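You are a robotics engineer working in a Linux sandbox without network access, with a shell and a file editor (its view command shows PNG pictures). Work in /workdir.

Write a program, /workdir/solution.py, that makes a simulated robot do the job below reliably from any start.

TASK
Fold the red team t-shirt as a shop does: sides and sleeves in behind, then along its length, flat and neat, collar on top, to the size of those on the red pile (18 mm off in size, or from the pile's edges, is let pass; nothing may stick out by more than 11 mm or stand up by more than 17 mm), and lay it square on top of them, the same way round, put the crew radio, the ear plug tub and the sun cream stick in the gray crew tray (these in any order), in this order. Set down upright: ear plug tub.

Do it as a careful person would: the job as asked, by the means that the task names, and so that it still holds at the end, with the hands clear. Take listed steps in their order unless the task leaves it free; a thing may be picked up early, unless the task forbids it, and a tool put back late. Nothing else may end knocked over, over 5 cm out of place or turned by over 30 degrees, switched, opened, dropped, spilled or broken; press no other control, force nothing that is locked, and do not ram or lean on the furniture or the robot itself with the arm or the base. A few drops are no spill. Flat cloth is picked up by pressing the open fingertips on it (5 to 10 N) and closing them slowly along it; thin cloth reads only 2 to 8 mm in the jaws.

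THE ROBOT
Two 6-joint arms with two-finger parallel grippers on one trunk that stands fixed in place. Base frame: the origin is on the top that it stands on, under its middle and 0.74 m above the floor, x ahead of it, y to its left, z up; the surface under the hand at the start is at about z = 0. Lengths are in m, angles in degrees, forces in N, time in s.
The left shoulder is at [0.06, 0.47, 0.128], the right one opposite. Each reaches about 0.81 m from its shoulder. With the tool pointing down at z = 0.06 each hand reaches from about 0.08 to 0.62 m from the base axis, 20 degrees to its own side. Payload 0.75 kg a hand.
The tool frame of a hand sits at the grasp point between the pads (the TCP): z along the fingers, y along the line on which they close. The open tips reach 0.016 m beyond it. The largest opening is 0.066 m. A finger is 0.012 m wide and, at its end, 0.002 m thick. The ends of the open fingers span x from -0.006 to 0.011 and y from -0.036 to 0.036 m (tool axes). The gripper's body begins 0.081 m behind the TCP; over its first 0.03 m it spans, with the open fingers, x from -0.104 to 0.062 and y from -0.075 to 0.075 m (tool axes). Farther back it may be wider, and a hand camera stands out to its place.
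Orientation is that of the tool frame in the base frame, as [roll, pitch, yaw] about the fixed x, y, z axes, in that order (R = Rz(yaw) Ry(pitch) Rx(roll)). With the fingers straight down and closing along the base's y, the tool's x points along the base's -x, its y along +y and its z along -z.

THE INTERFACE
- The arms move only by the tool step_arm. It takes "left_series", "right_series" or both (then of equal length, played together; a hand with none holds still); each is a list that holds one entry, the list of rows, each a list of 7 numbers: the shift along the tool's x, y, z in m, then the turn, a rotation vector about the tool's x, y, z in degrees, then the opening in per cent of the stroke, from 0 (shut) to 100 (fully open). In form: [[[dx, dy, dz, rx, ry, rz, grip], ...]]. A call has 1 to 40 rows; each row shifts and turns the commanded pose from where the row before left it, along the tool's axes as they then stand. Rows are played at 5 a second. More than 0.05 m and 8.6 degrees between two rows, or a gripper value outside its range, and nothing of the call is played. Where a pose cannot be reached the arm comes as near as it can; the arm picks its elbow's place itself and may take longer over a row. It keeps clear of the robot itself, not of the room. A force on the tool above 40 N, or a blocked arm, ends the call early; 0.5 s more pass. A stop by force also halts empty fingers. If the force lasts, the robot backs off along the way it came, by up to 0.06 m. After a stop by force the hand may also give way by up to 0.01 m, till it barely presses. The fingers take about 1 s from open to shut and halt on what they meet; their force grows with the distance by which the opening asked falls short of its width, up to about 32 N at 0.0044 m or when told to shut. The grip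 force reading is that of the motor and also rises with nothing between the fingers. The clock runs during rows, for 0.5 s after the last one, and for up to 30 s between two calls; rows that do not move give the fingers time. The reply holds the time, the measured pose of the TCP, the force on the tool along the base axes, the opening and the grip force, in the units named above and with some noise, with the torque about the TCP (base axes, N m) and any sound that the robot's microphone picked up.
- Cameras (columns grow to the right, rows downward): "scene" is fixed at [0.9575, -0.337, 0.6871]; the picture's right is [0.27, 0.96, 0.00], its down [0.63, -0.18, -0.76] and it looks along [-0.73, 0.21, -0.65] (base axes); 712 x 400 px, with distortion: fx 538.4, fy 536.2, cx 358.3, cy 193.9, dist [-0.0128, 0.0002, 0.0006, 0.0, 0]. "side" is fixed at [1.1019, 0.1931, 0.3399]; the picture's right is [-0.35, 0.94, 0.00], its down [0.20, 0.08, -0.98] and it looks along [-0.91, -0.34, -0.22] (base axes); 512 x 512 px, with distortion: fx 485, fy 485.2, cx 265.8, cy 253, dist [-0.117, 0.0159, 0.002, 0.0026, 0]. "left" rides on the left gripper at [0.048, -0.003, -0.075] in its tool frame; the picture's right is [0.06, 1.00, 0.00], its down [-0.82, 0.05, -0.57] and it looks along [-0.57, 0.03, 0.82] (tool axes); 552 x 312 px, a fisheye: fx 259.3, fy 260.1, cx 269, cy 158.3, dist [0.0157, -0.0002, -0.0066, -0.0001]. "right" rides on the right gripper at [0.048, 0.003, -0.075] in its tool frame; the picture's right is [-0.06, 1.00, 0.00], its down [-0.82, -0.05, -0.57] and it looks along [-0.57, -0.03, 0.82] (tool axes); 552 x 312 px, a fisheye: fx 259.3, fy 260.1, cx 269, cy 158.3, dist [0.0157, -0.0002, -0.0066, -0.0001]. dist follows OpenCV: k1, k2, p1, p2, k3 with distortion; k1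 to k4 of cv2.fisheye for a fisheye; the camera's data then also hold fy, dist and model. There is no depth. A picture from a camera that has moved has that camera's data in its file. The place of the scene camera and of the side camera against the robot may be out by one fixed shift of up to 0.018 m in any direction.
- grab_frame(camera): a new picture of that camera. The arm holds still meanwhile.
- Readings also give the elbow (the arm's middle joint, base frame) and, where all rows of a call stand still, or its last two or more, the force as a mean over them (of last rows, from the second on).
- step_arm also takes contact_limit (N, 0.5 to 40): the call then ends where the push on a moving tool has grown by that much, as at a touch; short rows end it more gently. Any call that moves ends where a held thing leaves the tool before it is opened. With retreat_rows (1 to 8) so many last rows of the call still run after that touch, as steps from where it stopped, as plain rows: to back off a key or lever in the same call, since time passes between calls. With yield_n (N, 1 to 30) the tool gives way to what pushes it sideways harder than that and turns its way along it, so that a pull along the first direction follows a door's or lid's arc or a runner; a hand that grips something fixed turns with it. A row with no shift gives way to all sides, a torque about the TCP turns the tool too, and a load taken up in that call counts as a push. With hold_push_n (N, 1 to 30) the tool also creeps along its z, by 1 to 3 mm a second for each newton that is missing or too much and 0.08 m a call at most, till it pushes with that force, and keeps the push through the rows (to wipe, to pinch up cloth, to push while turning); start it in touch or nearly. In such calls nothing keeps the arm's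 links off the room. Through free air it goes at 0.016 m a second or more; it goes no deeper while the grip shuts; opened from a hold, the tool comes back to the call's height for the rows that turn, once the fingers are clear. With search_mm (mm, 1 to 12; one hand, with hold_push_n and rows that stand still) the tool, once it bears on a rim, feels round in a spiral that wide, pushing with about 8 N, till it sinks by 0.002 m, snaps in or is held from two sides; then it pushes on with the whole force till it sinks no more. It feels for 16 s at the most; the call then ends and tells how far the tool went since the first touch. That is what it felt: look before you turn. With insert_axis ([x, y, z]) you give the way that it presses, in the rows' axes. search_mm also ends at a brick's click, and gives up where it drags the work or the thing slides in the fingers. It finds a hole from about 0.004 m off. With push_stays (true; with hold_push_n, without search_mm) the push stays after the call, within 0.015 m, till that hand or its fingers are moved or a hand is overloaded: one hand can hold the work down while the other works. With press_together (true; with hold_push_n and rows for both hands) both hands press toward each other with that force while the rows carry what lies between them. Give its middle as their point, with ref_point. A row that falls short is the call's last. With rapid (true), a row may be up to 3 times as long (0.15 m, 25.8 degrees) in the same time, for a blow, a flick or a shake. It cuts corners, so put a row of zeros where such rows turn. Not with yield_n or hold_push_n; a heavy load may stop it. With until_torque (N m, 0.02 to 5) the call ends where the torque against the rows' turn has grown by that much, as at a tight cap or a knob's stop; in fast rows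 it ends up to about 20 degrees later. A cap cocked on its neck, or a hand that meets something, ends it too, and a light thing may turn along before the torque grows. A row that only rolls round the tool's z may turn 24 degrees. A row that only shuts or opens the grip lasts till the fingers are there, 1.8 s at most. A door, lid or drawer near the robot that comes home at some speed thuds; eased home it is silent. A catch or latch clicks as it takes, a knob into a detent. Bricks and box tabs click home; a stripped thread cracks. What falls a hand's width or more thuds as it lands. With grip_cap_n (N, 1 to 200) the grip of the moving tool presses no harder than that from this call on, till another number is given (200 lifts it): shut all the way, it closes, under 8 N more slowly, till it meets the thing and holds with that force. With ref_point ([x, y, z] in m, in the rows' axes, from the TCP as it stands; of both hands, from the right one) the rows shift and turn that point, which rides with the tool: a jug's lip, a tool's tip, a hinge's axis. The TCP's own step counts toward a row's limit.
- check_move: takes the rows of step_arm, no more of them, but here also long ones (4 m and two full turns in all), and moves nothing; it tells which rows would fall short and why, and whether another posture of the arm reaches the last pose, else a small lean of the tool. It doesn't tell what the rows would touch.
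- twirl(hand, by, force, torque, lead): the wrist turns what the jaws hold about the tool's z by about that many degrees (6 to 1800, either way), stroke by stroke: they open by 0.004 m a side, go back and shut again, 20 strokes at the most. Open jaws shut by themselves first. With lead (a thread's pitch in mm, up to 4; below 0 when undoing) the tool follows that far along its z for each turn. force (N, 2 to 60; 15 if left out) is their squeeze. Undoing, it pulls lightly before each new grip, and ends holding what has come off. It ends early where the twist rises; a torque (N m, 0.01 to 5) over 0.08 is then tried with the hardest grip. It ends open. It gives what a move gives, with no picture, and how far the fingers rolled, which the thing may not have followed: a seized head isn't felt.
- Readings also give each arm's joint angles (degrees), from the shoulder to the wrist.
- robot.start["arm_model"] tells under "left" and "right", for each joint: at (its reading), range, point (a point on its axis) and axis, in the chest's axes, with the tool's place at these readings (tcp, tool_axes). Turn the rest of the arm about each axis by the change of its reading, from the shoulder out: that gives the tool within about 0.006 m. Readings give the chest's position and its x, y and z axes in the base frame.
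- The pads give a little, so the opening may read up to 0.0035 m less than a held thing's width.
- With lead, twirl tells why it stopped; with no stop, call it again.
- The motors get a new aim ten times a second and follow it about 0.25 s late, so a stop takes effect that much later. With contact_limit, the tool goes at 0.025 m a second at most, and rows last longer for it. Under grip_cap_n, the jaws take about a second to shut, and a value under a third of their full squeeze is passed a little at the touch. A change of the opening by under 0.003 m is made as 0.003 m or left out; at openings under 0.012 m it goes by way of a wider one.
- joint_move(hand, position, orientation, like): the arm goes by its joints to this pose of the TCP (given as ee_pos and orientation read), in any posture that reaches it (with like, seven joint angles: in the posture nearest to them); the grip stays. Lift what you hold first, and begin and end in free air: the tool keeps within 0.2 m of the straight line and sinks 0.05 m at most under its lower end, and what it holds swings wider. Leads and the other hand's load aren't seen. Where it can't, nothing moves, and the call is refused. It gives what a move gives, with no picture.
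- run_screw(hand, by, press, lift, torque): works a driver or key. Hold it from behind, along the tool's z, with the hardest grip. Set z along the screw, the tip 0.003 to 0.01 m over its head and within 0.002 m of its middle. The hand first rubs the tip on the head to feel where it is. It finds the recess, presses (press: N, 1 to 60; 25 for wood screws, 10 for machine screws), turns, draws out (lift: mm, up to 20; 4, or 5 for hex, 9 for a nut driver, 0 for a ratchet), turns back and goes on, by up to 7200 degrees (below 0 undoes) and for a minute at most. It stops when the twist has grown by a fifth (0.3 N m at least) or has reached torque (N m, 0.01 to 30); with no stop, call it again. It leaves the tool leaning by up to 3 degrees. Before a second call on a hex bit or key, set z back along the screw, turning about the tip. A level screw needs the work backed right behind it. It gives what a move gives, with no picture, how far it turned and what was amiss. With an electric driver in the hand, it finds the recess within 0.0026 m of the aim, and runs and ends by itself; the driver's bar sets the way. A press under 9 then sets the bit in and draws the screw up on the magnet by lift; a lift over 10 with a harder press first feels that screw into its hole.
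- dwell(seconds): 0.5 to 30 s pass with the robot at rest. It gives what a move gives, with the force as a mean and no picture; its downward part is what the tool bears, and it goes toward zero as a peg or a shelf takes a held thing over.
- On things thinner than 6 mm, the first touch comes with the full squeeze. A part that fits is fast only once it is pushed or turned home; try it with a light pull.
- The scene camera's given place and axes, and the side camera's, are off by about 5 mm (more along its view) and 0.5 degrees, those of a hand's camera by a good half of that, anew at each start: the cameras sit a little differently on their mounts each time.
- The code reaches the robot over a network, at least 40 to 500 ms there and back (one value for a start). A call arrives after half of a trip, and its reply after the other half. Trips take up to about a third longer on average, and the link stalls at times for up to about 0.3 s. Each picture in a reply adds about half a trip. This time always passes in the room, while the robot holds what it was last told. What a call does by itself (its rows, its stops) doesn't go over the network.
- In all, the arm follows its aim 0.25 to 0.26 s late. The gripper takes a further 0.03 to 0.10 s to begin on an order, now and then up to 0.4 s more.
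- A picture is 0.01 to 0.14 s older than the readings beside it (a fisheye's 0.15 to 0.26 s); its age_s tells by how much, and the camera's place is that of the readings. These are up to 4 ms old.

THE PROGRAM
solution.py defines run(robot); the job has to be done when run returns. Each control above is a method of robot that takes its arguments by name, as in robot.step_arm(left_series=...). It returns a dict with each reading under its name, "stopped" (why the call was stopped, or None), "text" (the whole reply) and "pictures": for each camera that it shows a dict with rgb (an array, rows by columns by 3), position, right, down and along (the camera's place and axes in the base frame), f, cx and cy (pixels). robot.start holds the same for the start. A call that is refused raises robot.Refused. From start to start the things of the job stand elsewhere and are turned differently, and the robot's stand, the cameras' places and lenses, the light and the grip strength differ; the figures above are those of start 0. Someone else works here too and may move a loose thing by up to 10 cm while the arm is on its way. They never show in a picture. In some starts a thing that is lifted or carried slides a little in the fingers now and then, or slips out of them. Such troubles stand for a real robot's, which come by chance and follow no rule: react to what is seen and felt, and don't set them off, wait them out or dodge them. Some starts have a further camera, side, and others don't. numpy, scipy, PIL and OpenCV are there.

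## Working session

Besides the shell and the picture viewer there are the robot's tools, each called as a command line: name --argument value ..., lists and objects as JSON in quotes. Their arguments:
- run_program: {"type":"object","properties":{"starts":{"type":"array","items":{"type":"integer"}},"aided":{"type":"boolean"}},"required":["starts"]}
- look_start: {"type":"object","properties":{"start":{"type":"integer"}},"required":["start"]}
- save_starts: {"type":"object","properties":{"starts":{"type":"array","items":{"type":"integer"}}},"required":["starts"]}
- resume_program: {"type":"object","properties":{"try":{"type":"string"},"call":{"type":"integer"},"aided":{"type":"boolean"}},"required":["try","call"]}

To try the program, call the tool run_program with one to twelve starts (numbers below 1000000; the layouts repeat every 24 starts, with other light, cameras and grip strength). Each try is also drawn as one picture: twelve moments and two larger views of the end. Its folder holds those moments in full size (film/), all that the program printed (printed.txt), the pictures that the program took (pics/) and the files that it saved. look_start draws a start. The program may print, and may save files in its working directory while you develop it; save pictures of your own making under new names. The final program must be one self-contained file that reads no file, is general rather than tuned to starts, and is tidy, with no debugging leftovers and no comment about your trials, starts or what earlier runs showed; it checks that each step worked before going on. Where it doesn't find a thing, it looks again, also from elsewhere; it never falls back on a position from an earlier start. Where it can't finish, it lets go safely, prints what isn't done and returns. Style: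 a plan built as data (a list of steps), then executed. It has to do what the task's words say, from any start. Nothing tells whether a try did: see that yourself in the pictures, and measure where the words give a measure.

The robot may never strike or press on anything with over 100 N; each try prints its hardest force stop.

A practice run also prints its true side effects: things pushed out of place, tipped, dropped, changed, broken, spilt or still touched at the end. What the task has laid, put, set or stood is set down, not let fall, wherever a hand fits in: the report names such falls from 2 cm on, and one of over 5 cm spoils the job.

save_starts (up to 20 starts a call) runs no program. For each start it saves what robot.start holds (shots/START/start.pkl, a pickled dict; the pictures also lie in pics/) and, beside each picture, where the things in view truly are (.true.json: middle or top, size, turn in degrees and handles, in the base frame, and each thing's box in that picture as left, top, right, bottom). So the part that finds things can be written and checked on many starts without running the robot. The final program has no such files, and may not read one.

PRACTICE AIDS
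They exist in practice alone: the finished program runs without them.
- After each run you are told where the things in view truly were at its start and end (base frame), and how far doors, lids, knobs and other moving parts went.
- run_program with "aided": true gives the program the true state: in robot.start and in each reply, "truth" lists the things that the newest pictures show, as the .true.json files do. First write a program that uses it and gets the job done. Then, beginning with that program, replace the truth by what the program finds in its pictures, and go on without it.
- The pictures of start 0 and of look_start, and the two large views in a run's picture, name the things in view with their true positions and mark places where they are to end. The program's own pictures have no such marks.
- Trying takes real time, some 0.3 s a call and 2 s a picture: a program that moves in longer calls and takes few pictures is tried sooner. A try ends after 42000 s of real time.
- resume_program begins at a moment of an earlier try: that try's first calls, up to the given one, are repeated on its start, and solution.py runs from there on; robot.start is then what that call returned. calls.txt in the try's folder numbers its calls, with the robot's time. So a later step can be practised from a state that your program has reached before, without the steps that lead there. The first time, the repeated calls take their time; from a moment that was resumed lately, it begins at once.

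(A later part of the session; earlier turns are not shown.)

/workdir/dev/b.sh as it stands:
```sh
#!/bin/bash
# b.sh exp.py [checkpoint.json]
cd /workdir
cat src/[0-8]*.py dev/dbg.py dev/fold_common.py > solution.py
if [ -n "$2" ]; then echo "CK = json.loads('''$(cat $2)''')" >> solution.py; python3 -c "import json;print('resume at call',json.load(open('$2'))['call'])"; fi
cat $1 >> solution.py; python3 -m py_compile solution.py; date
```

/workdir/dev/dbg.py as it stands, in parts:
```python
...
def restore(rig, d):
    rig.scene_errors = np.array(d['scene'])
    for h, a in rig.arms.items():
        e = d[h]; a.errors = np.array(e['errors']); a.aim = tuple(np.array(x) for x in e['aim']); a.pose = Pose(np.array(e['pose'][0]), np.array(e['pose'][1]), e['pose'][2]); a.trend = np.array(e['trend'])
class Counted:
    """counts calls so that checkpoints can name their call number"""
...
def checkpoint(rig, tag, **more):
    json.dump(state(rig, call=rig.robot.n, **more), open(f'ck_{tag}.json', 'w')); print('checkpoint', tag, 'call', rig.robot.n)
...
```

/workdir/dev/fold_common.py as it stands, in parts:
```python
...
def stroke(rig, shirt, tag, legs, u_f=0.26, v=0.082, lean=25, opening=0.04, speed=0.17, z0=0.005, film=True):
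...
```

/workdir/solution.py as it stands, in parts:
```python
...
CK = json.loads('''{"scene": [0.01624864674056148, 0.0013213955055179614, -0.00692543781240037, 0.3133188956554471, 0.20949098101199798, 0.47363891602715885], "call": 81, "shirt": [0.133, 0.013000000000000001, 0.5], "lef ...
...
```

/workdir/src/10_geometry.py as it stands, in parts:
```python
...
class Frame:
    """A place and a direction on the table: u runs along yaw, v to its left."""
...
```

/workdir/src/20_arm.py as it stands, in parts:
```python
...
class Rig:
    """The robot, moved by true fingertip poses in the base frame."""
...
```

resume_program --try "011_start15" --call 81 --aided true

```text
start 15: the program ran to its end; ended at 162 s after 19 calls; force stops 0; side effects: none; picture: runs/014_start15/film.png
truly, at the start (base frame, m): red team t-shirt middle [0.371, 0.05, 0.002], its own corners (two of the hem, then the upper outer ends) [[0.631, -0.132, 0.002], [0.631, 0.232, 0.003], [0.244, 0.324, 0.003], [0.244, -0.224, 0.003]], the middle of its top edge [0.147, 0.05, 0.002], 100% lying open; crew radio middle [0.566, -0.198, 0.015], turned 71.0 degrees; gray crew tray top [0.385, -0.35, 0.004], turned 90.0 degrees; ear plug tub middle [0.586, -0.372, 0.023], turned 115.0 degrees; sun cream stick middle [0.516, -0.395, 0.035], turned 90.0 degrees; folded team t-shirt middle [0.414, 0.472, 0.031], turned 95.0 degrees; folded team t-shirt middle [0.414, 0.466, 0.01], turned 92.0 degrees; gray crew tray middle [0.385, -0.35, 0.015], turned 90.0 degrees
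truly, at the end (base frame, m): red team t-shirt middle [0.506, 0.009, 0.013], its own corners (two of the hem, then the upper outer ends) [[0.49, -0.053, 0.001], [0.486, 0.048, 0.001], [0.449, -0.022, 0.016], [0.466, 0.038, 0.017]], the middle of its top edge [0.377, 0.014, 0.002], 31% lying open; crew radio middle [0.566, -0.198, 0.015], turned 71.0 degrees; gray crew tray top [0.385, -0.35, 0.004], turned 90.0 degrees; ear plug tub middle [0.586, -0.372, 0.023], turned 115.0 degrees; sun cream stick middle [0.516, -0.395, 0.035], turned 90.0 degrees; gray crew tray middle [0.385, -0.35, 0.015], turned 90.0 degrees; folded team t-shirt middle [0.414, 0.472, 0.031], turned 95.0 degrees; folded team t-shirt middle [0.414, 0.466, 0.01], turned 92.0 degrees
above     t=138.0 rt=5 l tip=[395.2  94.3  30.2] err=[-1.3  2.1  0.2] rerr=[ 0.1 -0.1  0.1] F=[1.3, -0.6, 3.8] w=0.0397 g=0.0
above     t=138.0 rt=5 r tip=[394.8 -70.7  33.3] err=[-0.6  1.1  3.3] rerr=[-0.1 -0.1  0. ] F=[1.0, 1.2, 2.1] w=0.0401 g=0.1
closed    t=141.6 rt=42 l tip=[397.6  89.3   6.5] err=[ 1.  -2.8  9.3] rerr=[-0.8 -0.7  0.5] F=[-1.5, 0.9, 7.8] w=0.0072 g=4.9
closed    t=141.6 rt=42 r tip=[397.1 -65.6   7.8] err=[ 1.7  6.2 10.6] rerr=[ 1.2 -0.8 -0.3] F=[1.0, 0.7, 8.9] w=0.0072 g=6.5
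closed2   t=142.8 rt=59 l tip=[395.7  91.7  10.4] err=[-0.9 -0.5  2.4] rerr=[ 0.  -0.   0.1] F=[0.5, 0.1, -4.3] w=0.0063 g=2.4
closed2   t=142.8 rt=59 r tip=[394.1 -69.9   9.5] err=[-1.4  1.9  1.5] rerr=[ 0.1 -0.1  0.4] F=[0.3, 0.8, -4.1] w=0.0059 g=4.2
down      t=154.2 rt=176 l tip=[604.3  91.4  19.3] err=[-2.3 -1.3 -0.7] rerr=[ 0.3  0.5 -0.3] F=[-0.2, 0.3, 3.5] w=0.0042 g=22.3
down      t=154.2 rt=176 r tip=[606.5 -73.4  23.9] err=[1.1 1.9 3.9] rerr=[ 0.2 -0.4 -0.2] F=[3.6, 1.6, 2.5] w=0.0053 g=2.6
[{'name': 'red team t-shirt', 'centre': [0.506, 0.009, 0.013], 'corners': [[0.392, 0.126, 0.011], [0.387, -0.101, 0.005], [0.605, -0.098, 0.012], [0.613, 0.115, 0.016]], 'top_z': 0.036, 'own_corners': [[0.49, -0.053, 0.001], [0.486, 0.048, 0.001], [0.449, -0.022, 0.016], [0.466, 0.038, 0.017]], 'lies_open': 0.31, 'neck': [0.377, 0.014, 0.002]}]
checkpoint f call 100
```

```bash
cd /workdir; B=0.1,0.68,-0.2,0.2 CR=0.2 python3 dev/sv.py 014 a 4 400 f_m0 f_m1 f_m2 f_m3:1 f_end f_end:0:o:0.015
```

```text
(no output)
```

View /workdir/view/a.png

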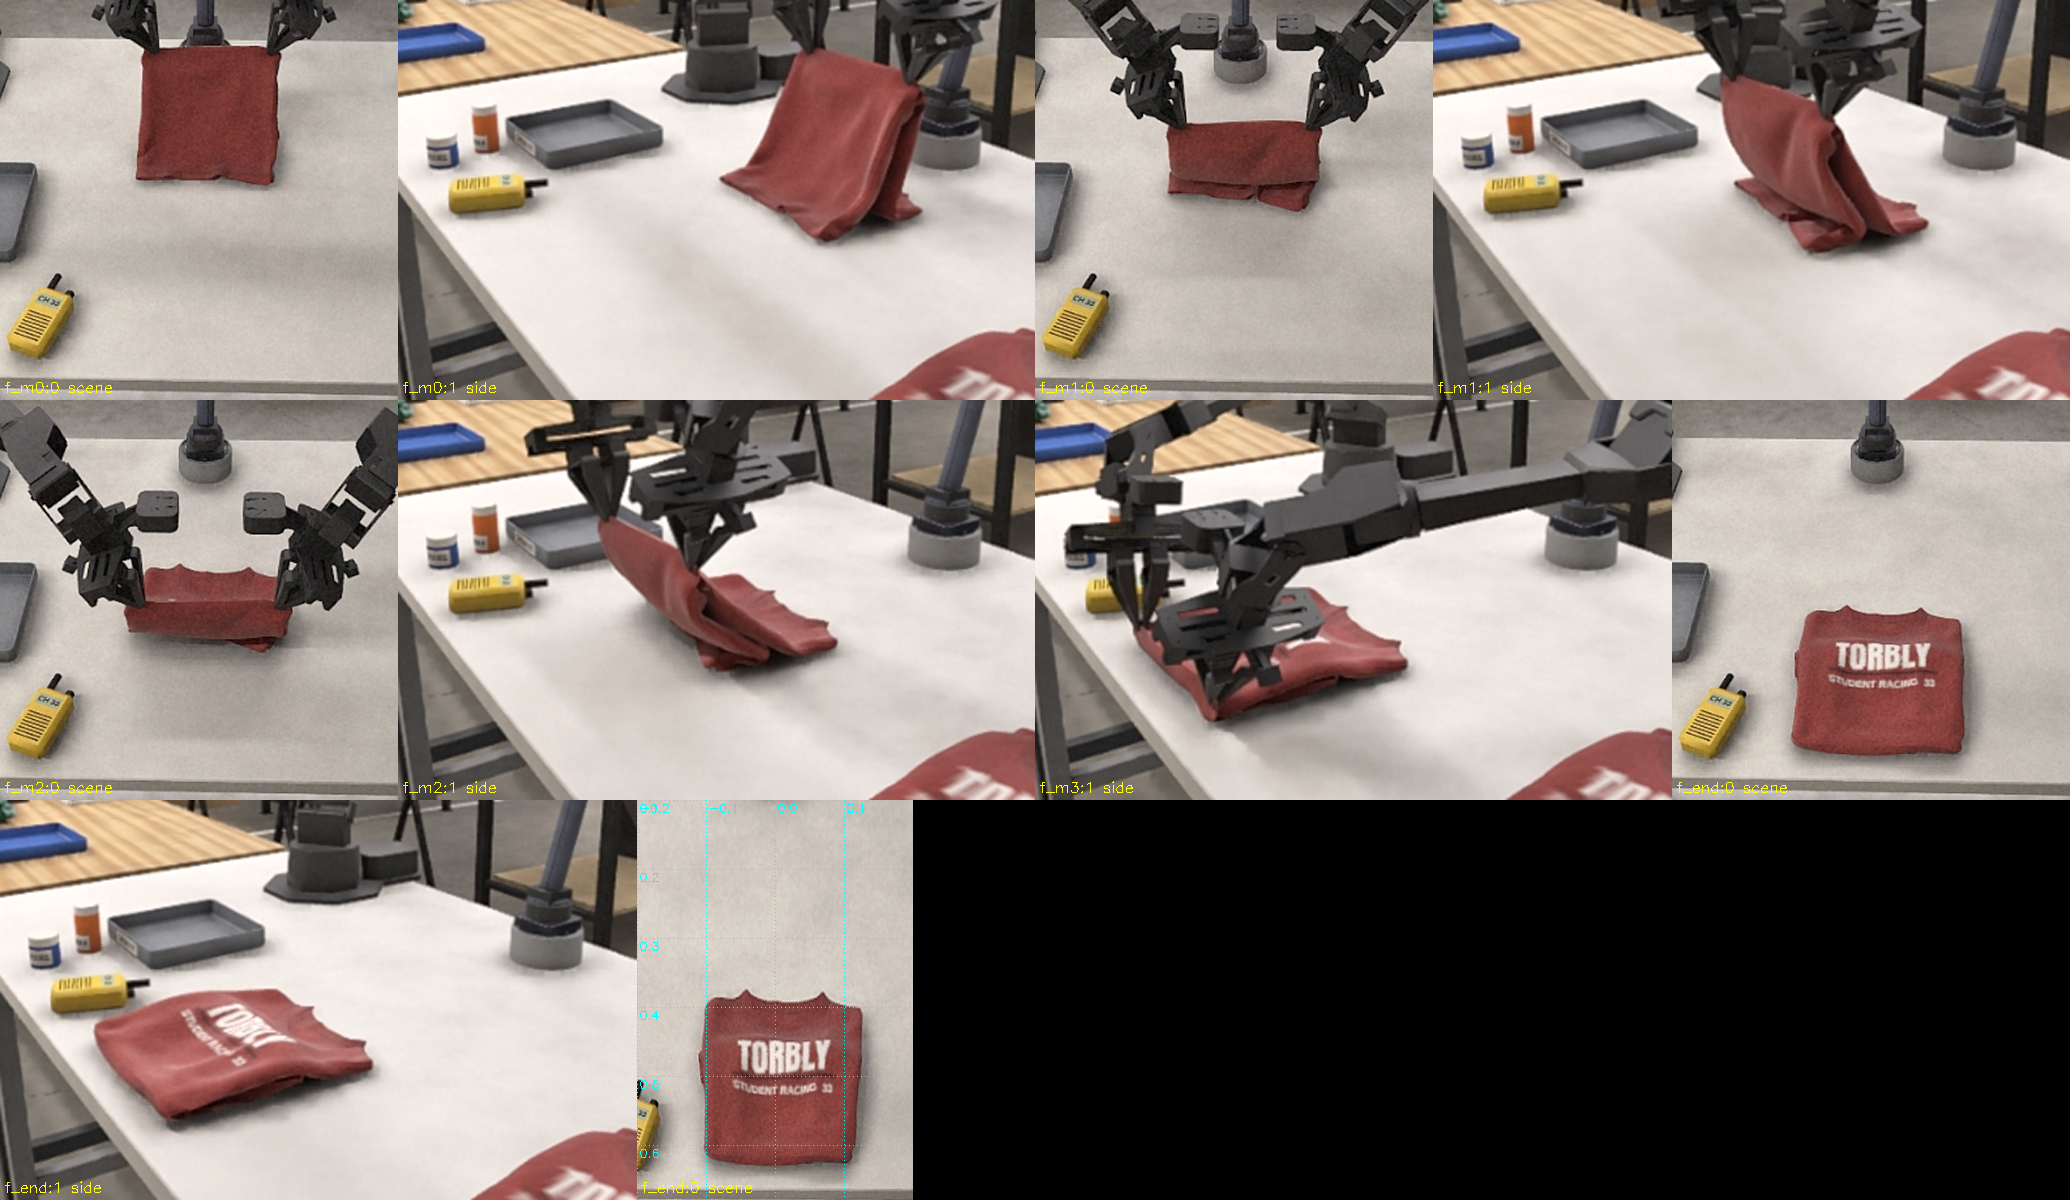

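```bash
cd /workdir && cat > dev/e12.py <<'EOF'
def run(robot):
    rig = Rig(Counted(robot, CK['call'])); restore(rig, CK)
    shirt = Frame(0.136, 0.012, -0.4)
    stroke(rig, shirt, 'f', [[(0, .012, 0), (-.015, .05, 0), (-.07, .11, 0), (-.14, .15, 0), (-.21, .16, 0), (-.10, .175, 0), (0.0, .19, 0)], [(.08, .14, 0)], [(.15, .06, 0), (.19, .02, 0)]])
    checkpoint(rig, 'f')
EOF
dev/b.sh dev/e12.py runs/011_start15/ck_l.json
```

```text
resume at call 81
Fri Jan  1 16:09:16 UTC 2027
```

resume_program --try "011_start15" --call 81 --aided true

```text
start 15: the program ran to its end; ended at 161 s after 16 calls; force stops 0; side effects: none; picture: runs/015_start15/film.png
truly, at the start (base frame, m): red team t-shirt middle [0.371, 0.05, 0.002], its own corners (two of the hem, then the upper outer ends) [[0.631, -0.132, 0.002], [0.631, 0.232, 0.003], [0.244, 0.324, 0.003], [0.244, -0.224, 0.003]], the middle of its top edge [0.147, 0.05, 0.002], 100% lying open; crew radio middle [0.566, -0.198, 0.015], turned 71.0 degrees; gray crew tray top [0.385, -0.35, 0.004], turned 90.0 degrees; ear plug tub middle [0.586, -0.372, 0.023], turned 115.0 degrees; sun cream stick middle [0.516, -0.395, 0.035], turned 90.0 degrees; folded team t-shirt middle [0.414, 0.472, 0.031], turned 95.0 degrees; folded team t-shirt middle [0.414, 0.466, 0.01], turned 92.0 degrees; gray crew tray middle [0.385, -0.35, 0.015], turned 90.0 degrees
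truly, at the end (base frame, m): red team t-shirt middle [0.479, 0.012, 0.012], its own corners (two of the hem, then the upper outer ends) [[0.419, -0.053, 0.001], [0.412, 0.067, 0.001], [0.415, -0.002, 0.015], [0.434, 0.036, 0.012]], the middle of its top edge [0.352, 0.016, 0.002], 32% lying open; crew radio middle [0.566, -0.198, 0.015], turned 71.0 degrees; gray crew tray top [0.385, -0.35, 0.004], turned 90.0 degrees; ear plug tub middle [0.586, -0.372, 0.023], turned 115.0 degrees; sun cream stick middle [0.516, -0.395, 0.035], turned 90.0 degrees; gray crew tray middle [0.385, -0.35, 0.015], turned 90.0 degrees; folded team t-shirt middle [0.414, 0.472, 0.031], turned 95.0 degrees; folded team t-shirt middle [0.414, 0.466, 0.01], turned 92.0 degrees
above     t=138.0 rt=5 l tip=[395.2  94.3  30.2] err=[-1.3  2.1  0.2] rerr=[ 0.1 -0.1  0.1] F=[1.3, -0.6, 3.8] w=0.0397 g=0.0
above     t=138.0 rt=5 r tip=[394.8 -70.7  33.3] err=[-0.6  1.1  3.3] rerr=[-0.1 -0.1  0. ] F=[1.0, 1.2, 2.1] w=0.0401 g=0.1
closed    t=141.6 rt=42 l tip=[397.6  89.3   6.5] err=[ 1.  -2.8  9.3] rerr=[-0.8 -0.7  0.5] F=[-1.5, 0.9, 7.8] w=0.0072 g=4.9
closed    t=141.6 rt=42 r tip=[397.1 -65.6   7.8] err=[ 1.7  6.2 10.6] rerr=[ 1.2 -0.8 -0.3] F=[1.0, 0.7, 8.9] w=0.0072 g=6.5
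closed2   t=142.8 rt=58 l tip=[395.7  92.   10.3] err=[-0.9 -0.2  2.3] rerr=[ 0. -0. -0.] F=[0.6, -0.1, -4.3] w=0.0063 g=2.4
closed2   t=142.8 rt=58 r tip=[394.3 -69.9   9.7] err=[-1.2  1.9  1.7] rerr=[ 0.1 -0.1  0.4] F=[-0.1, 0.4, -4.2] w=0.0059 g=4.1
down      t=152.5 rt=164 l tip=[583.1  91.9  22.3] err=[-3.5 -1.   2.3] rerr=[ 0.2  0.4 -0.3] F=[-10.9, 5.4, 0.2] w=0.0042 g=22.1
down      t=152.5 rt=164 r tip=[582.6 -74.5  20.9] err=[-2.8  0.6  0.9] rerr=[-0.3  0.4  0.1] F=[-9.0, -4.5, 1.3] w=0.0055 g=3.2
[{'name': 'red team t-shirt', 'centre': [0.479, 0.012, 0.012], 'corners': [[0.371, 0.137, 0.008], [0.361, -0.1, 0.011], [0.582, -0.099, 0.012], [0.591, 0.116, 0.016]], 'top_z': 0.036, 'own_corners': [[0.419, -0.053, 0.001], [0.412, 0.067, 0.001], [0.415, -0.002, 0.015], [0.434, 0.036, 0.012]], 'lies_open': 0.32, 'neck': [0.352, 0.016, 0.002]}]
checkpoint f call 97
```

```bash
cd /workdir; B=0.1,0.68,-0.2,0.2 CR=0.2 python3 dev/sv.py 015 a 4 380 f_m0 f_m1 f_end f_end:0:o:0.015
```

```text
(no output)
```

View /workdir/view/a.png

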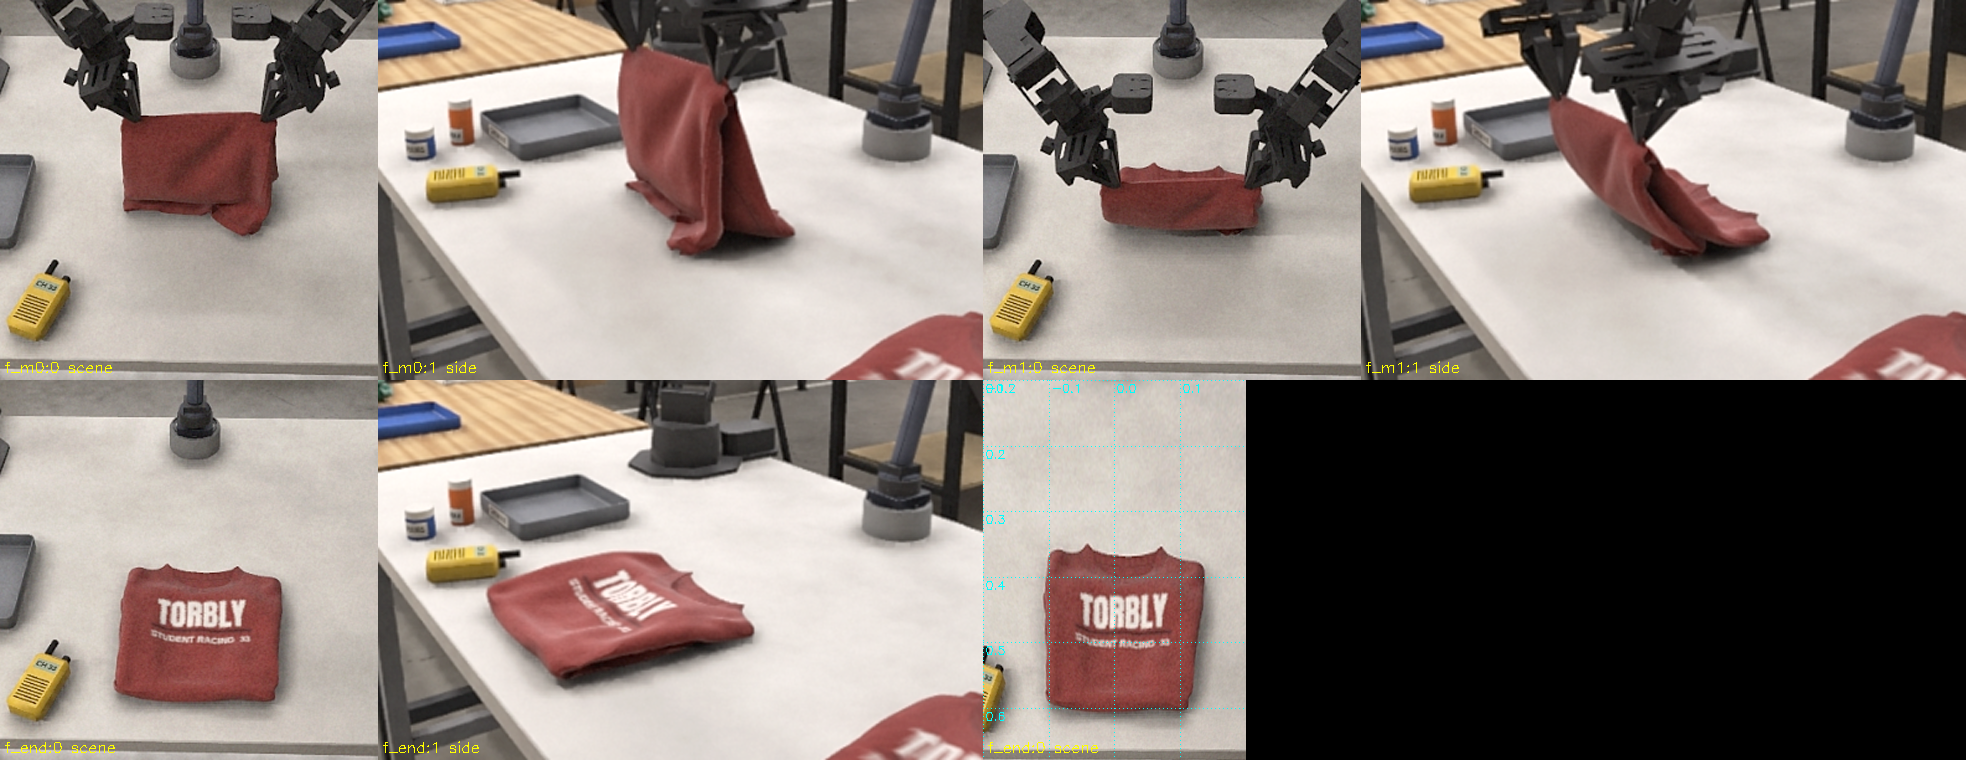

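```bash
cd /workdir
cat > dev/e13.py <<'EOF'
def run(robot):
    rig = Rig(Counted(robot, CK['call'])); restore(rig, CK)
    shirt = Frame(0.136, 0.012, -0.4)
    stroke(rig, shirt, 't', [[(0, .012, 0), (-.01, .04, 0), (-.05, .08, 0), (-.125, .105, 0)], [(-.085, .06, 0), (-.03, .035, 0), (.005, .018, 0)]], u_f=0.405)
    checkpoint(rig, 't')
    shirt = Frame(0.136 + 0.021, 0.012, -0.4)
    stroke(rig, shirt, 'f', [[(0, .012, 0), (-.015, .045, 0), (-.06, .08, 0), (-.14, .09, 0)], [(-.05, .12, 0), (.03, .115, 0)], [(.11, .06, 0), (.16, .02, 0)]])
    checkpoint(rig, 'f')
EOF
dev/b.sh dev/e13.py runs/011_start15/ck_l.json
```

```text
resume at call 81
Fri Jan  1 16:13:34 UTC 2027
```

resume_program --try "011_start15" --call 81 --aided true

```text
start 15: the program ran to its end; ended at 181 s after 29 calls; force stops 0; side effects: none; picture: runs/016_start15/film.png
truly, at the start (base frame, m): red team t-shirt middle [0.371, 0.05, 0.002], its own corners (two of the hem, then the upper outer ends) [[0.631, -0.132, 0.002], [0.631, 0.232, 0.003], [0.244, 0.324, 0.003], [0.244, -0.224, 0.003]], the middle of its top edge [0.147, 0.05, 0.002], 100% lying open; crew radio middle [0.566, -0.198, 0.015], turned 71.0 degrees; gray crew tray top [0.385, -0.35, 0.004], turned 90.0 degrees; ear plug tub middle [0.586, -0.372, 0.023], turned 115.0 degrees; sun cream stick middle [0.516, -0.395, 0.035], turned 90.0 degrees; folded team t-shirt middle [0.414, 0.472, 0.031], turned 95.0 degrees; folded team t-shirt middle [0.414, 0.466, 0.01], turned 92.0 degrees; gray crew tray middle [0.385, -0.35, 0.015], turned 90.0 degrees
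truly, at the end (base frame, m): red team t-shirt middle [0.482, 0.009, 0.013], its own corners (two of the hem, then the upper outer ends) [[0.513, -0.062, 0.001], [0.525, 0.042, 0.001], [0.424, -0.029, 0.007], [0.427, 0.044, 0.001]], the middle of its top edge [0.342, 0.012, 0.002], 31% lying open; crew radio middle [0.566, -0.198, 0.015], turned 71.0 degrees; gray crew tray top [0.385, -0.35, 0.004], turned 90.0 degrees; ear plug tub middle [0.586, -0.372, 0.023], turned 115.0 degrees; sun cream stick middle [0.516, -0.395, 0.035], turned 90.0 degrees; gray crew tray middle [0.385, -0.35, 0.015], turned 90.0 degrees; folded team t-shirt middle [0.414, 0.472, 0.031], turned 95.0 degrees; folded team t-shirt middle [0.414, 0.466, 0.01], turned 92.0 degrees
[543.8  89.9   7.7] err=[ 2.2 -1.3 10.5] rerr=[-1.1 -0.8  0.5] F=[3.1, -1.8, 7.2] w=0.008 g=8.0
closed    t=141.6 rt=48 r tip=[542.4 -68.5   7.5] err=[ 2.   4.3 10.3] rerr=[ 1.1 -0.5 -0.4] F=[-2.8, -1.7, 6.1] w=0.0068 g=18.5
closed2   t=142.8 rt=70 l tip=[541.   91.7  10.7] err=[-0.6  0.6  2.7] rerr=[-0.2  0.1  0.1] F=[2.1, -0.7, -3.9] w=0.0068 g=5.2
closed2   t=142.8 rt=70 r tip=[540.1 -72.1   9.3] err=[-0.3  0.8  1.3] rerr=[ 0.1 -0.  -0.2] F=[0.5, 0.8, -4.0] w=0.0068 g=18.9
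down      t=147.9 rt=139 l tip=[544.1  90.6  19.8] err=[-2.5 -2.5  1.8] rerr=[-0.1 -0.1  0. ] F=[-11.1, 6.5, 0.7] w=0.0068 g=5.2
down      t=147.9 rt=139 r tip=[543.2 -73.6  21.2] err=[-2.2  1.3  3.2] rerr=[-0.1  0.1  0.2] F=[-13.0, -6.3, -0.1] w=0.0068 g=19.0
[{'name': 'red team t-shirt', 'centre': [0.377, 0.01, 0.008], 'corners': [[0.571, 0.108, 0.01], [0.183, 0.12, 0.013], [0.185, -0.096, 0.009], [0.551, -0.105, 0.014]], 'top_z': 0.032, 'own_corners': [[0.481, -0.054, 0.007], [0.503, 0.069, 0.009], [0.252, -0.032, 0.009], [0.263, 0.047, 0.001]], 'lies_open': 0.48, 'neck': [0.17, 0.008, 0.002]}]
checkpoint t call 94
above     t=160.1 rt=168 l tip=[417.9  89.3  30.5] err=[ 0.3 -2.8  0.5] rerr=[-0.  -0.1  0.2] F=[0.6, -0.4, 1.9] w=0.0399 g=0.0
above     t=160.1 rt=168 r tip=[416.9 -68.9  31.9] err=[0.5 2.9 1.9] rerr=[ 0.1 -0.1  0.2] F=[2.2, 0.9, 2.4] w=0.0395 g=0.2
closed    t=163.8 rt=203 l tip=[420.   87.3   7. ] err=[ 2.4 -4.9  9.8] rerr=[-1.  -0.7  0.2] F=[1.8, -0.9, 7.2] w=0.0078 g=8.0
closed    t=163.8 rt=203 r tip=[418.3 -66.4   7.4] err=[ 1.9  5.5 10.2] rerr=[ 0.9 -0.6 -0.3] F=[-2.9, -1.0, 7.7] w=0.0065 g=3.8
closed2   t=165.1 rt=219 l tip=[416.8  91.   11.1] err=[-0.7 -1.1  3.1] rerr=[-0.1  0.2 -0. ] F=[1.5, -1.3, -4.2] w=0.0074 g=7.0
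closed2   t=165.1 rt=219 r tip=[416.4 -69.   11.4] err=[0.  2.8 3.4] rerr=[ 0.2 -0.2  0.1] F=[5.7, 4.2, -4.0] w=0.0059 g=2.5
down      t=173.2 rt=308 l tip=[574.4  92.1  23.2] err=[-3.2 -0.9  3.2] rerr=[ 0.   0.2 -0.3] F=[-11.5, 6.3, 0.1] w=0.0074 g=6.5
down      t=173.2 rt=308 r tip=[574.6 -71.8  24.3] err=[-1.8  3.1  4.3] rerr=[-0.2  0.2  0. ] F=[-13.4, -8.4, 0.3] w=0.0036 g=21.9
[{'name': 'red team t-shirt', 'centre': [0.482, 0.009, 0.013], 'corners': [[0.584, 0.115, 0.023], [0.356, 0.124, 0.011], [0.353, -0.095, 0.011], [0.577, -0.095, 0.024]], 'top_z': 0.037, 'own_corners': [[0.513, -0.062, 0.001], [0.525, 0.042, 0.001], [0.424, -0.029, 0.007], [0.427, 0.044, 0.001]], 'lies_open': 0.31, 'neck': [0.342, 0.012, 0.002]}]
checkpoint f call 110
```

```bash
cd /workdir; B=0.1,0.68,-0.2,0.2 CR=0.14 python3 dev/sv.py 016 a 4 380 t_m0:1 t_end:1 t_end:0:o:0.01 f_m0:1 f_m1:1 f_end f_end:0:o:0.015
```

```text
(no output)
```

View /workdir/view/a.png

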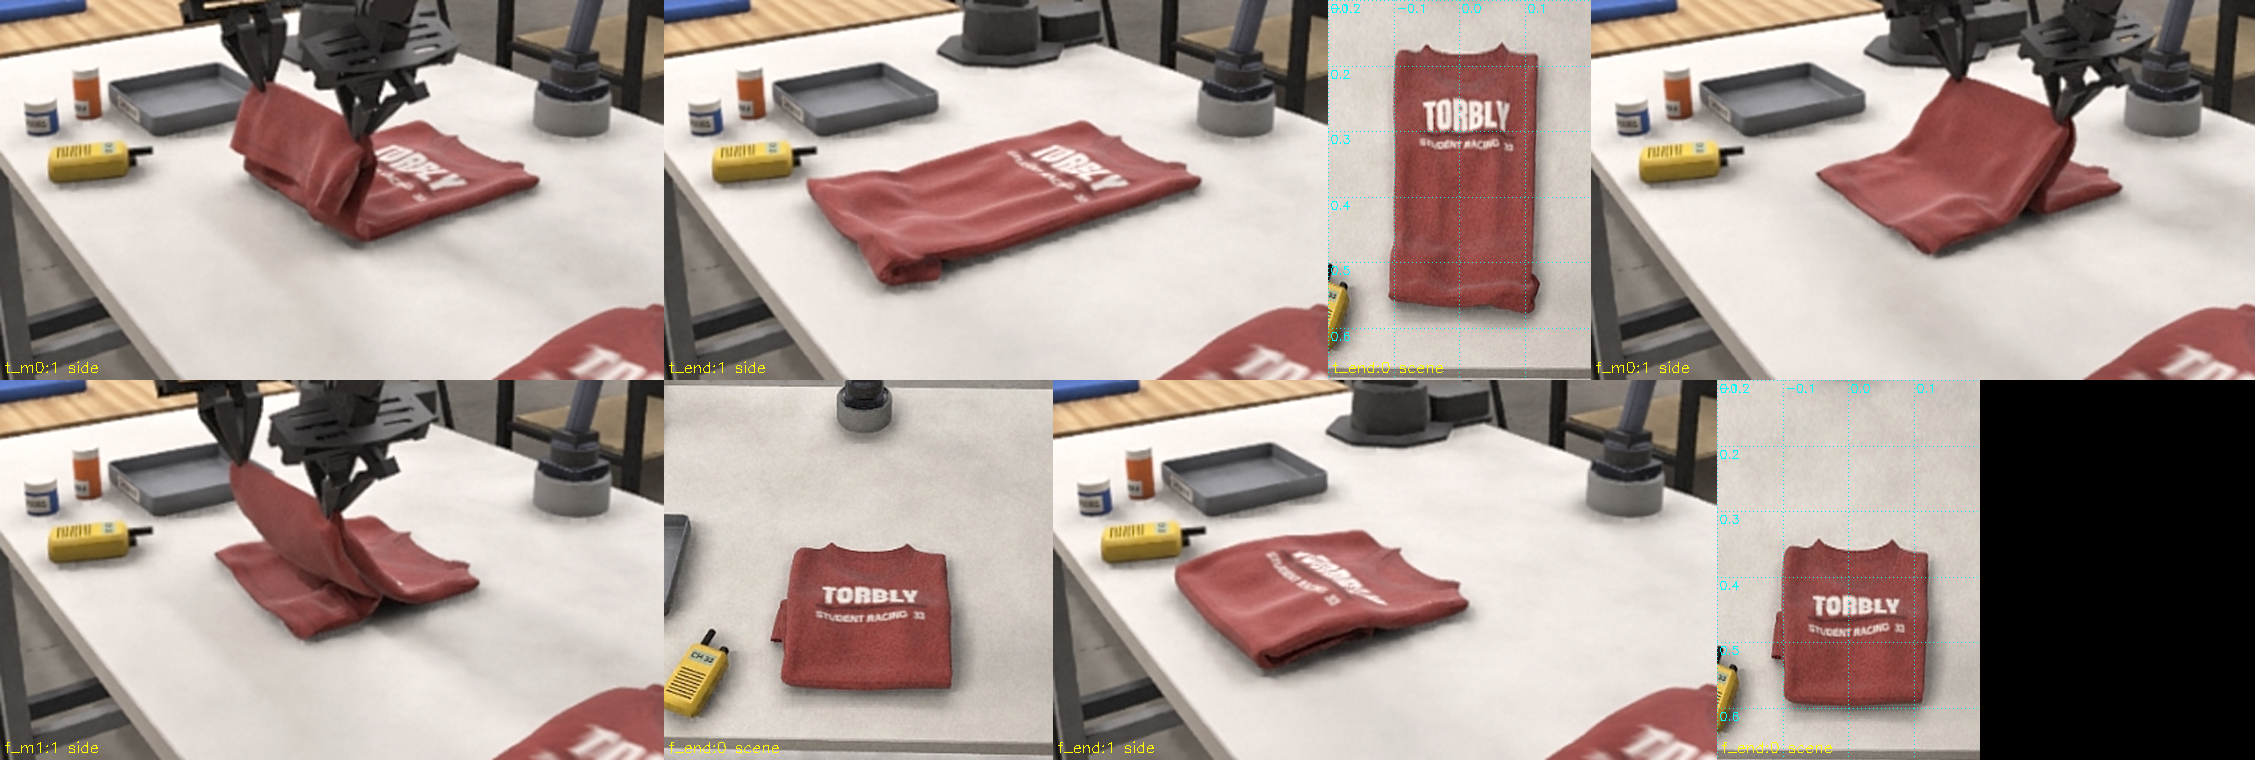

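```bash
cd /workdir
cat > dev/e14.py <<'EOF'
def run(robot):
    rig = Rig(Counted(robot, CK['call'])); restore(rig, CK)
    shirt = Frame(0.136, 0.012, -0.4)
    stroke(rig, shirt, 't', [[(0, .012, 0), (-.012, .045, 3), (-.06, .09, 12), (-.14, .12, 25), (-.115, .08, 25)], [(-.06, .045, 20), (-.012, .02, 10)]], u_f=0.385, v=0.078, lean=28)
    checkpoint(rig, 't')
    shirt = Frame(0.136 + 0.004, 0.012, -0.4)
    stroke(rig, shirt, 'f', [[(0, .012, 0), (.01, .05, 0), (.06, .09, 0), (.125, .105, 0)], [(.19, .075, 0), (.25, .035, 0), (.275, .02, 0)]], v=0.08, lean=28)
    checkpoint(rig, 'f')
EOF
dev/b.sh dev/e14.py runs/011_start15/ck_l.json
```

```text
resume at call 81
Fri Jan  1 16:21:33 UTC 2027
```

resume_program --try "011_start15" --call 81 --aided true

```text
start 15: the program ran to its end; ended at 180 s after 26 calls; force stops 0; side effects: none; picture: runs/017_start15/film.png
truly, at the start (base frame, m): red team t-shirt middle [0.371, 0.05, 0.002], its own corners (two of the hem, then the upper outer ends) [[0.631, -0.132, 0.002], [0.631, 0.232, 0.003], [0.244, 0.324, 0.003], [0.244, -0.224, 0.003]], the middle of its top edge [0.147, 0.05, 0.002], 100% lying open; crew radio middle [0.566, -0.198, 0.015], turned 71.0 degrees; gray crew tray top [0.385, -0.35, 0.004], turned 90.0 degrees; ear plug tub middle [0.586, -0.372, 0.023], turned 115.0 degrees; sun cream stick middle [0.516, -0.395, 0.035], turned 90.0 degrees; folded team t-shirt middle [0.414, 0.472, 0.031], turned 95.0 degrees; folded team t-shirt middle [0.414, 0.466, 0.01], turned 92.0 degrees; gray crew tray middle [0.385, -0.35, 0.015], turned 90.0 degrees
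truly, at the end (base frame, m): red team t-shirt middle [0.586, 0.009, 0.013], its own corners (two of the hem, then the upper outer ends) [[0.536, -0.056, 0.019], [0.542, 0.07, 0.022], [0.535, -0.032, 0.02], [0.541, 0.044, 0.018]], the middle of its top edge [0.459, 0.008, 0.002], 29% lying open; crew radio middle [0.566, -0.198, 0.015], turned 71.0 degrees; gray crew tray top [0.385, -0.35, 0.004], turned 90.0 degrees; ear plug tub middle [0.586, -0.372, 0.023], turned 115.0 degrees; sun cream stick middle [0.516, -0.395, 0.035], turned 90.0 degrees; gray crew tray middle [0.385, -0.35, 0.015], turned 90.0 degrees; folded team t-shirt middle [0.414, 0.472, 0.031], turned 95.0 degrees; folded team t-shirt middle [0.414, 0.466, 0.01], turned 92.0 degrees
=44 l tip=[522.3  85.2   7.9] err=[ 0.8 -2.1 10.7] rerr=[-0.9 -0.5  0.6] F=[-3.6, 1.7, 6.6] w=0.0067 g=4.1
closed    t=141.6 rt=44 r tip=[522.4 -65.2   7.9] err=[ 1.9  3.5 10.7] rerr=[ 1.2 -0.7 -0.2] F=[-3.3, -2.2, 6.0] w=0.0082 g=7.4
closed2   t=142.8 rt=67 l tip=[520.7  86.6  10.9] err=[-0.8 -0.8  2.9] rerr=[-0.3 -0.   0.1] F=[6.7, -3.4, -3.1] w=0.0061 g=2.7
closed2   t=142.8 rt=67 r tip=[520.8 -68.6   9.4] err=[0.3 0.1 1.4] rerr=[ 0.2 -0.2 -0.1] F=[0.6, 0.7, -4.1] w=0.008 g=7.8
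down      t=148.6 rt=157 l tip=[506.7  88.2  21.6] err=[-2.8 -1.2  1.6] rerr=[-0.1  0.3  0.2] F=[-9.4, 5.7, 2.0] w=0.004 g=22.1
down      t=148.6 rt=157 r tip=[504.6 -70.4  22.6] err=[-3.8  0.2  2.6] rerr=[-0.   0.2  0.2] F=[-11.4, -5.5, 0.6] w=0.0074 g=6.7
[{'name': 'red team t-shirt', 'centre': [0.358, 0.011, 0.009], 'corners': [[0.515, 0.112, 0.014], [0.176, 0.122, 0.012], [0.179, -0.095, 0.008], [0.51, -0.103, 0.014]], 'top_z': 0.037, 'own_corners': [[0.429, -0.057, 0.002], [0.431, 0.076, 0.01], [0.245, -0.03, 0.009], [0.256, 0.049, 0.001]], 'lies_open': 0.44, 'neck': [0.164, 0.01, 0.002]}]
checkpoint t call 94
above     t=160.5 rt=180 l tip=[400.8  86.5  30.7] err=[ 0.2 -3.7  0.7] rerr=[ 0.1 -0.1  0.1] F=[0.6, -0.3, 2.0] w=0.0401 g=0.0
above     t=160.5 rt=180 r tip=[399.6 -67.3  31.4] err=[0.2 2.5 1.4] rerr=[ 0.2 -0.3 -0. ] F=[1.7, 0.7, 2.7] w=0.0401 g=0.2
closed    t=164.2 rt=216 l tip=[401.1  84.3   7.2] err=[ 0.6 -5.8 10. ] rerr=[-1.1 -0.4  0.3] F=[-0.3, 0.5, 8.3] w=0.0082 g=6.1
closed    t=164.2 rt=216 r tip=[401.  -64.    7.9] err=[ 1.6  5.8 10.7] rerr=[ 1.2 -0.8 -0.3] F=[-0.5, 0.4, 10.2] w=0.0063 g=7.7
closed2   t=165.9 rt=241 l tip=[398.7  88.3  11. ] err=[-1.8 -1.9  3. ] rerr=[-0.1 -0.1 -0.4] F=[0.6, -0.9, -4.5] w=0.0065 g=2.4
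closed2   t=165.9 rt=241 r tip=[397.6 -68.7   9.7] err=[-1.9  1.1  1.7] rerr=[-0.1 -0.1  0.3] F=[0.8, 0.8, -4.7] w=0.0049 g=22.3
down      t=171.6 rt=338 l tip=[674.   86.4  22.4] err=[-1.6 -3.9  2.4] rerr=[ 0.  -0.1 -0.1] F=[-9.7, 4.4, 2.6] w=0.0042 g=22.0
down      t=171.6 rt=338 r tip=[673.7 -71.7  25.1] err=[-0.8  2.1  5.1] rerr=[ 0.3 -0.4  0.1] F=[3.9, 2.5, 1.6] w=0.0047 g=21.7
[{'name': 'red team t-shirt', 'centre': [0.586, 0.009, 0.013], 'corners': [[0.683, 0.109, 0.018], [0.467, 0.12, 0.012], [0.473, -0.098, 0.008], [0.686, -0.095, 0.006]], 'top_z': 0.043, 'own_corners': [[0.536, -0.056, 0.019], [0.542, 0.07, 0.022], [0.535, -0.032, 0.02], [0.541, 0.044, 0.018]], 'lies_open': 0.29, 'neck': [0.459, 0.008, 0.002]}]
checkpoint f call 107
```

```bash
cd /workdir; B=0.1,0.72,-0.2,0.2 CR=0.14 python3 dev/sv.py 017 a 4 360 t_m0:1 t_end:1 t_end:0:o:0.01 f_m0:1 f_m1:1 f_end f_end:0:o:0.015
```

```text
(no output)
```

View /workdir/view/a.png

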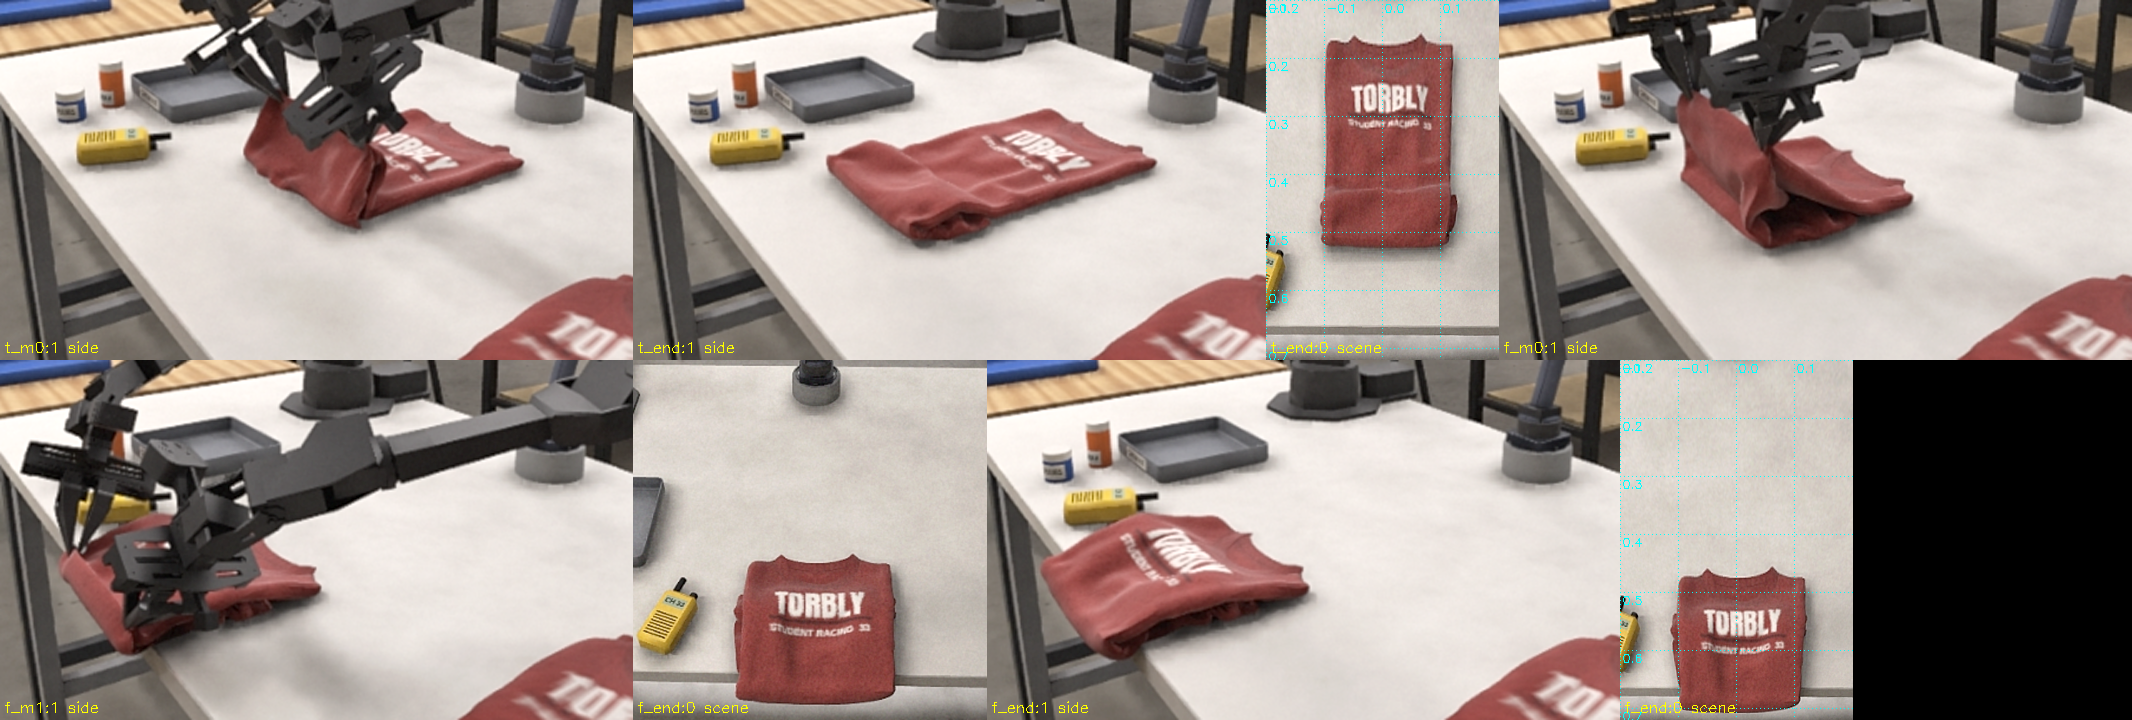

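```bash
cd /workdir
cat > dev/e15.py <<'EOF'
def run(robot):
    rig = Rig(Counted(robot, CK['call'])); restore(rig, CK)
    shirt = Frame(0.136, 0.012, -0.4)
    stroke(rig, shirt, 'f', [[(0, .012, 0), (-.015, .05, 0), (-.07, .11, 0), (-.14, .15, 0), (-.21, .165, 0), (-.17, .19, 0), (-.135, .228, 0), (-.09, .22, 0), (0.0, .175, 0), (.07, .11, 0), (.12, .05, 0), (.15, .02, 0)]], u_f=0.266, speed=0.24, film=False)
    checkpoint(rig, 'f')
EOF
dev/b.sh dev/e15.py runs/011_start15/ck_l.json
```

```text
resume at call 81
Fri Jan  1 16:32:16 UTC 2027
```

resume_program --try "011_start15" --call 81 --aided true

```text
start 15: the program ran to its end; ended at 155 s after 8 calls; force stops 0; side effects: none; picture: runs/018_start15/film.png
truly, at the start (base frame, m): red team t-shirt middle [0.371, 0.05, 0.002], its own corners (two of the hem, then the upper outer ends) [[0.631, -0.132, 0.002], [0.631, 0.232, 0.003], [0.244, 0.324, 0.003], [0.244, -0.224, 0.003]], the middle of its top edge [0.147, 0.05, 0.002], 100% lying open; crew radio middle [0.566, -0.198, 0.015], turned 71.0 degrees; gray crew tray top [0.385, -0.35, 0.004], turned 90.0 degrees; ear plug tub middle [0.586, -0.372, 0.023], turned 115.0 degrees; sun cream stick middle [0.516, -0.395, 0.035], turned 90.0 degrees; folded team t-shirt middle [0.414, 0.472, 0.031], turned 95.0 degrees; folded team t-shirt middle [0.414, 0.466, 0.01], turned 92.0 degrees; gray crew tray middle [0.385, -0.35, 0.015], turned 90.0 degrees
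truly, at the end (base frame, m): red team t-shirt middle [0.449, 0.012, 0.012], its own corners (two of the hem, then the upper outer ends) [[0.347, -0.091, 0.005], [0.361, 0.142, 0.012], [0.387, -0.001, 0.014], [0.396, 0.023, 0.006]], the middle of its top edge [0.318, 0.01, 0.002], 33% lying open; crew radio middle [0.566, -0.198, 0.015], turned 71.0 degrees; gray crew tray top [0.385, -0.35, 0.004], turned 90.0 degrees; ear plug tub middle [0.586, -0.372, 0.023], turned 115.0 degrees; sun cream stick middle [0.516, -0.395, 0.035], turned 90.0 degrees; gray crew tray middle [0.385, -0.35, 0.015], turned 90.0 degrees; folded team t-shirt middle [0.414, 0.472, 0.031], turned 95.0 degrees; folded team t-shirt middle [0.414, 0.466, 0.01], turned 92.0 degrees
above     t=138.0 rt=4 l tip=[401.4  93.9  31.3] err=[-1.2  1.8  1.3] rerr=[ 0.2  0.1 -0.1] F=[1.3, -0.6, 3.8] w=0.0397 g=0.0
above     t=138.0 rt=4 r tip=[401.3 -71.   33.6] err=[-0.1  0.9  3.6] rerr=[ 0.2 -0.2 -0.1] F=[1.1, 1.1, 2.1] w=0.0401 g=0.1
closed    t=141.6 rt=38 l tip=[402.   88.5   6.7] err=[-0.6 -3.6  9.5] rerr=[-0.9 -0.4  0.1] F=[1.4, -1.2, 8.1] w=0.0068 g=5.1
closed    t=141.6 rt=38 r tip=[402.9 -66.7   7.8] err=[ 1.5  5.2 10.6] rerr=[ 1.1 -0.8  0.1] F=[-1.4, -1.4, 7.7] w=0.0072 g=5.0
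closed2   t=142.9 rt=57 l tip=[400.7  90.2  10.9] err=[-1.8 -2.   2.9] rerr=[-0.2  0.1 -0.2] F=[2.2, -1.7, -4.3] w=0.0049 g=4.2
closed2   t=142.9 rt=57 r tip=[400.7 -70.1  10. ] err=[-0.7  1.8  2. ] rerr=[ 0.1 -0.1  0.2] F=[-0.1, 0.5, -3.8] w=0.0061 g=3.0
down      t=147.8 rt=112 l tip=[551.7  90.6  23.5] err=[-0.9 -2.4  3.5] rerr=[-0.1  0.1  0.1] F=[-12.7, 6.3, 0.6] w=0.004 g=22.2
down      t=147.8 rt=112 r tip=[551.3 -71.4  21.7] err=[-0.1  3.5  1.7] rerr=[-0.1  0.1 -0.1] F=[-13.2, -8.2, 0.3] w=0.0042 g=22.2
[{'name': 'red team t-shirt', 'centre': [0.449, 0.012, 0.012], 'corners': [[0.552, 0.118, 0.024], [0.332, 0.128, 0.008], [0.332, -0.11, 0.021], [0.556, -0.096, 0.021]], 'top_z': 0.036, 'own_corners': [[0.347, -0.091, 0.005], [0.361, 0.142, 0.012], [0.387, -0.001, 0.014], [0.396, 0.023, 0.006]], 'lies_open': 0.33, 'neck': [0.318, 0.01, 0.002]}]
checkpoint f call 89
```

```bash
cd /workdir; B=0.2,0.65,-0.2,0.2 CR=0.08 python3 dev/sv.py 018 a 4 420 f_end f_end:0:o:0.015
```

```text
(no output)
```

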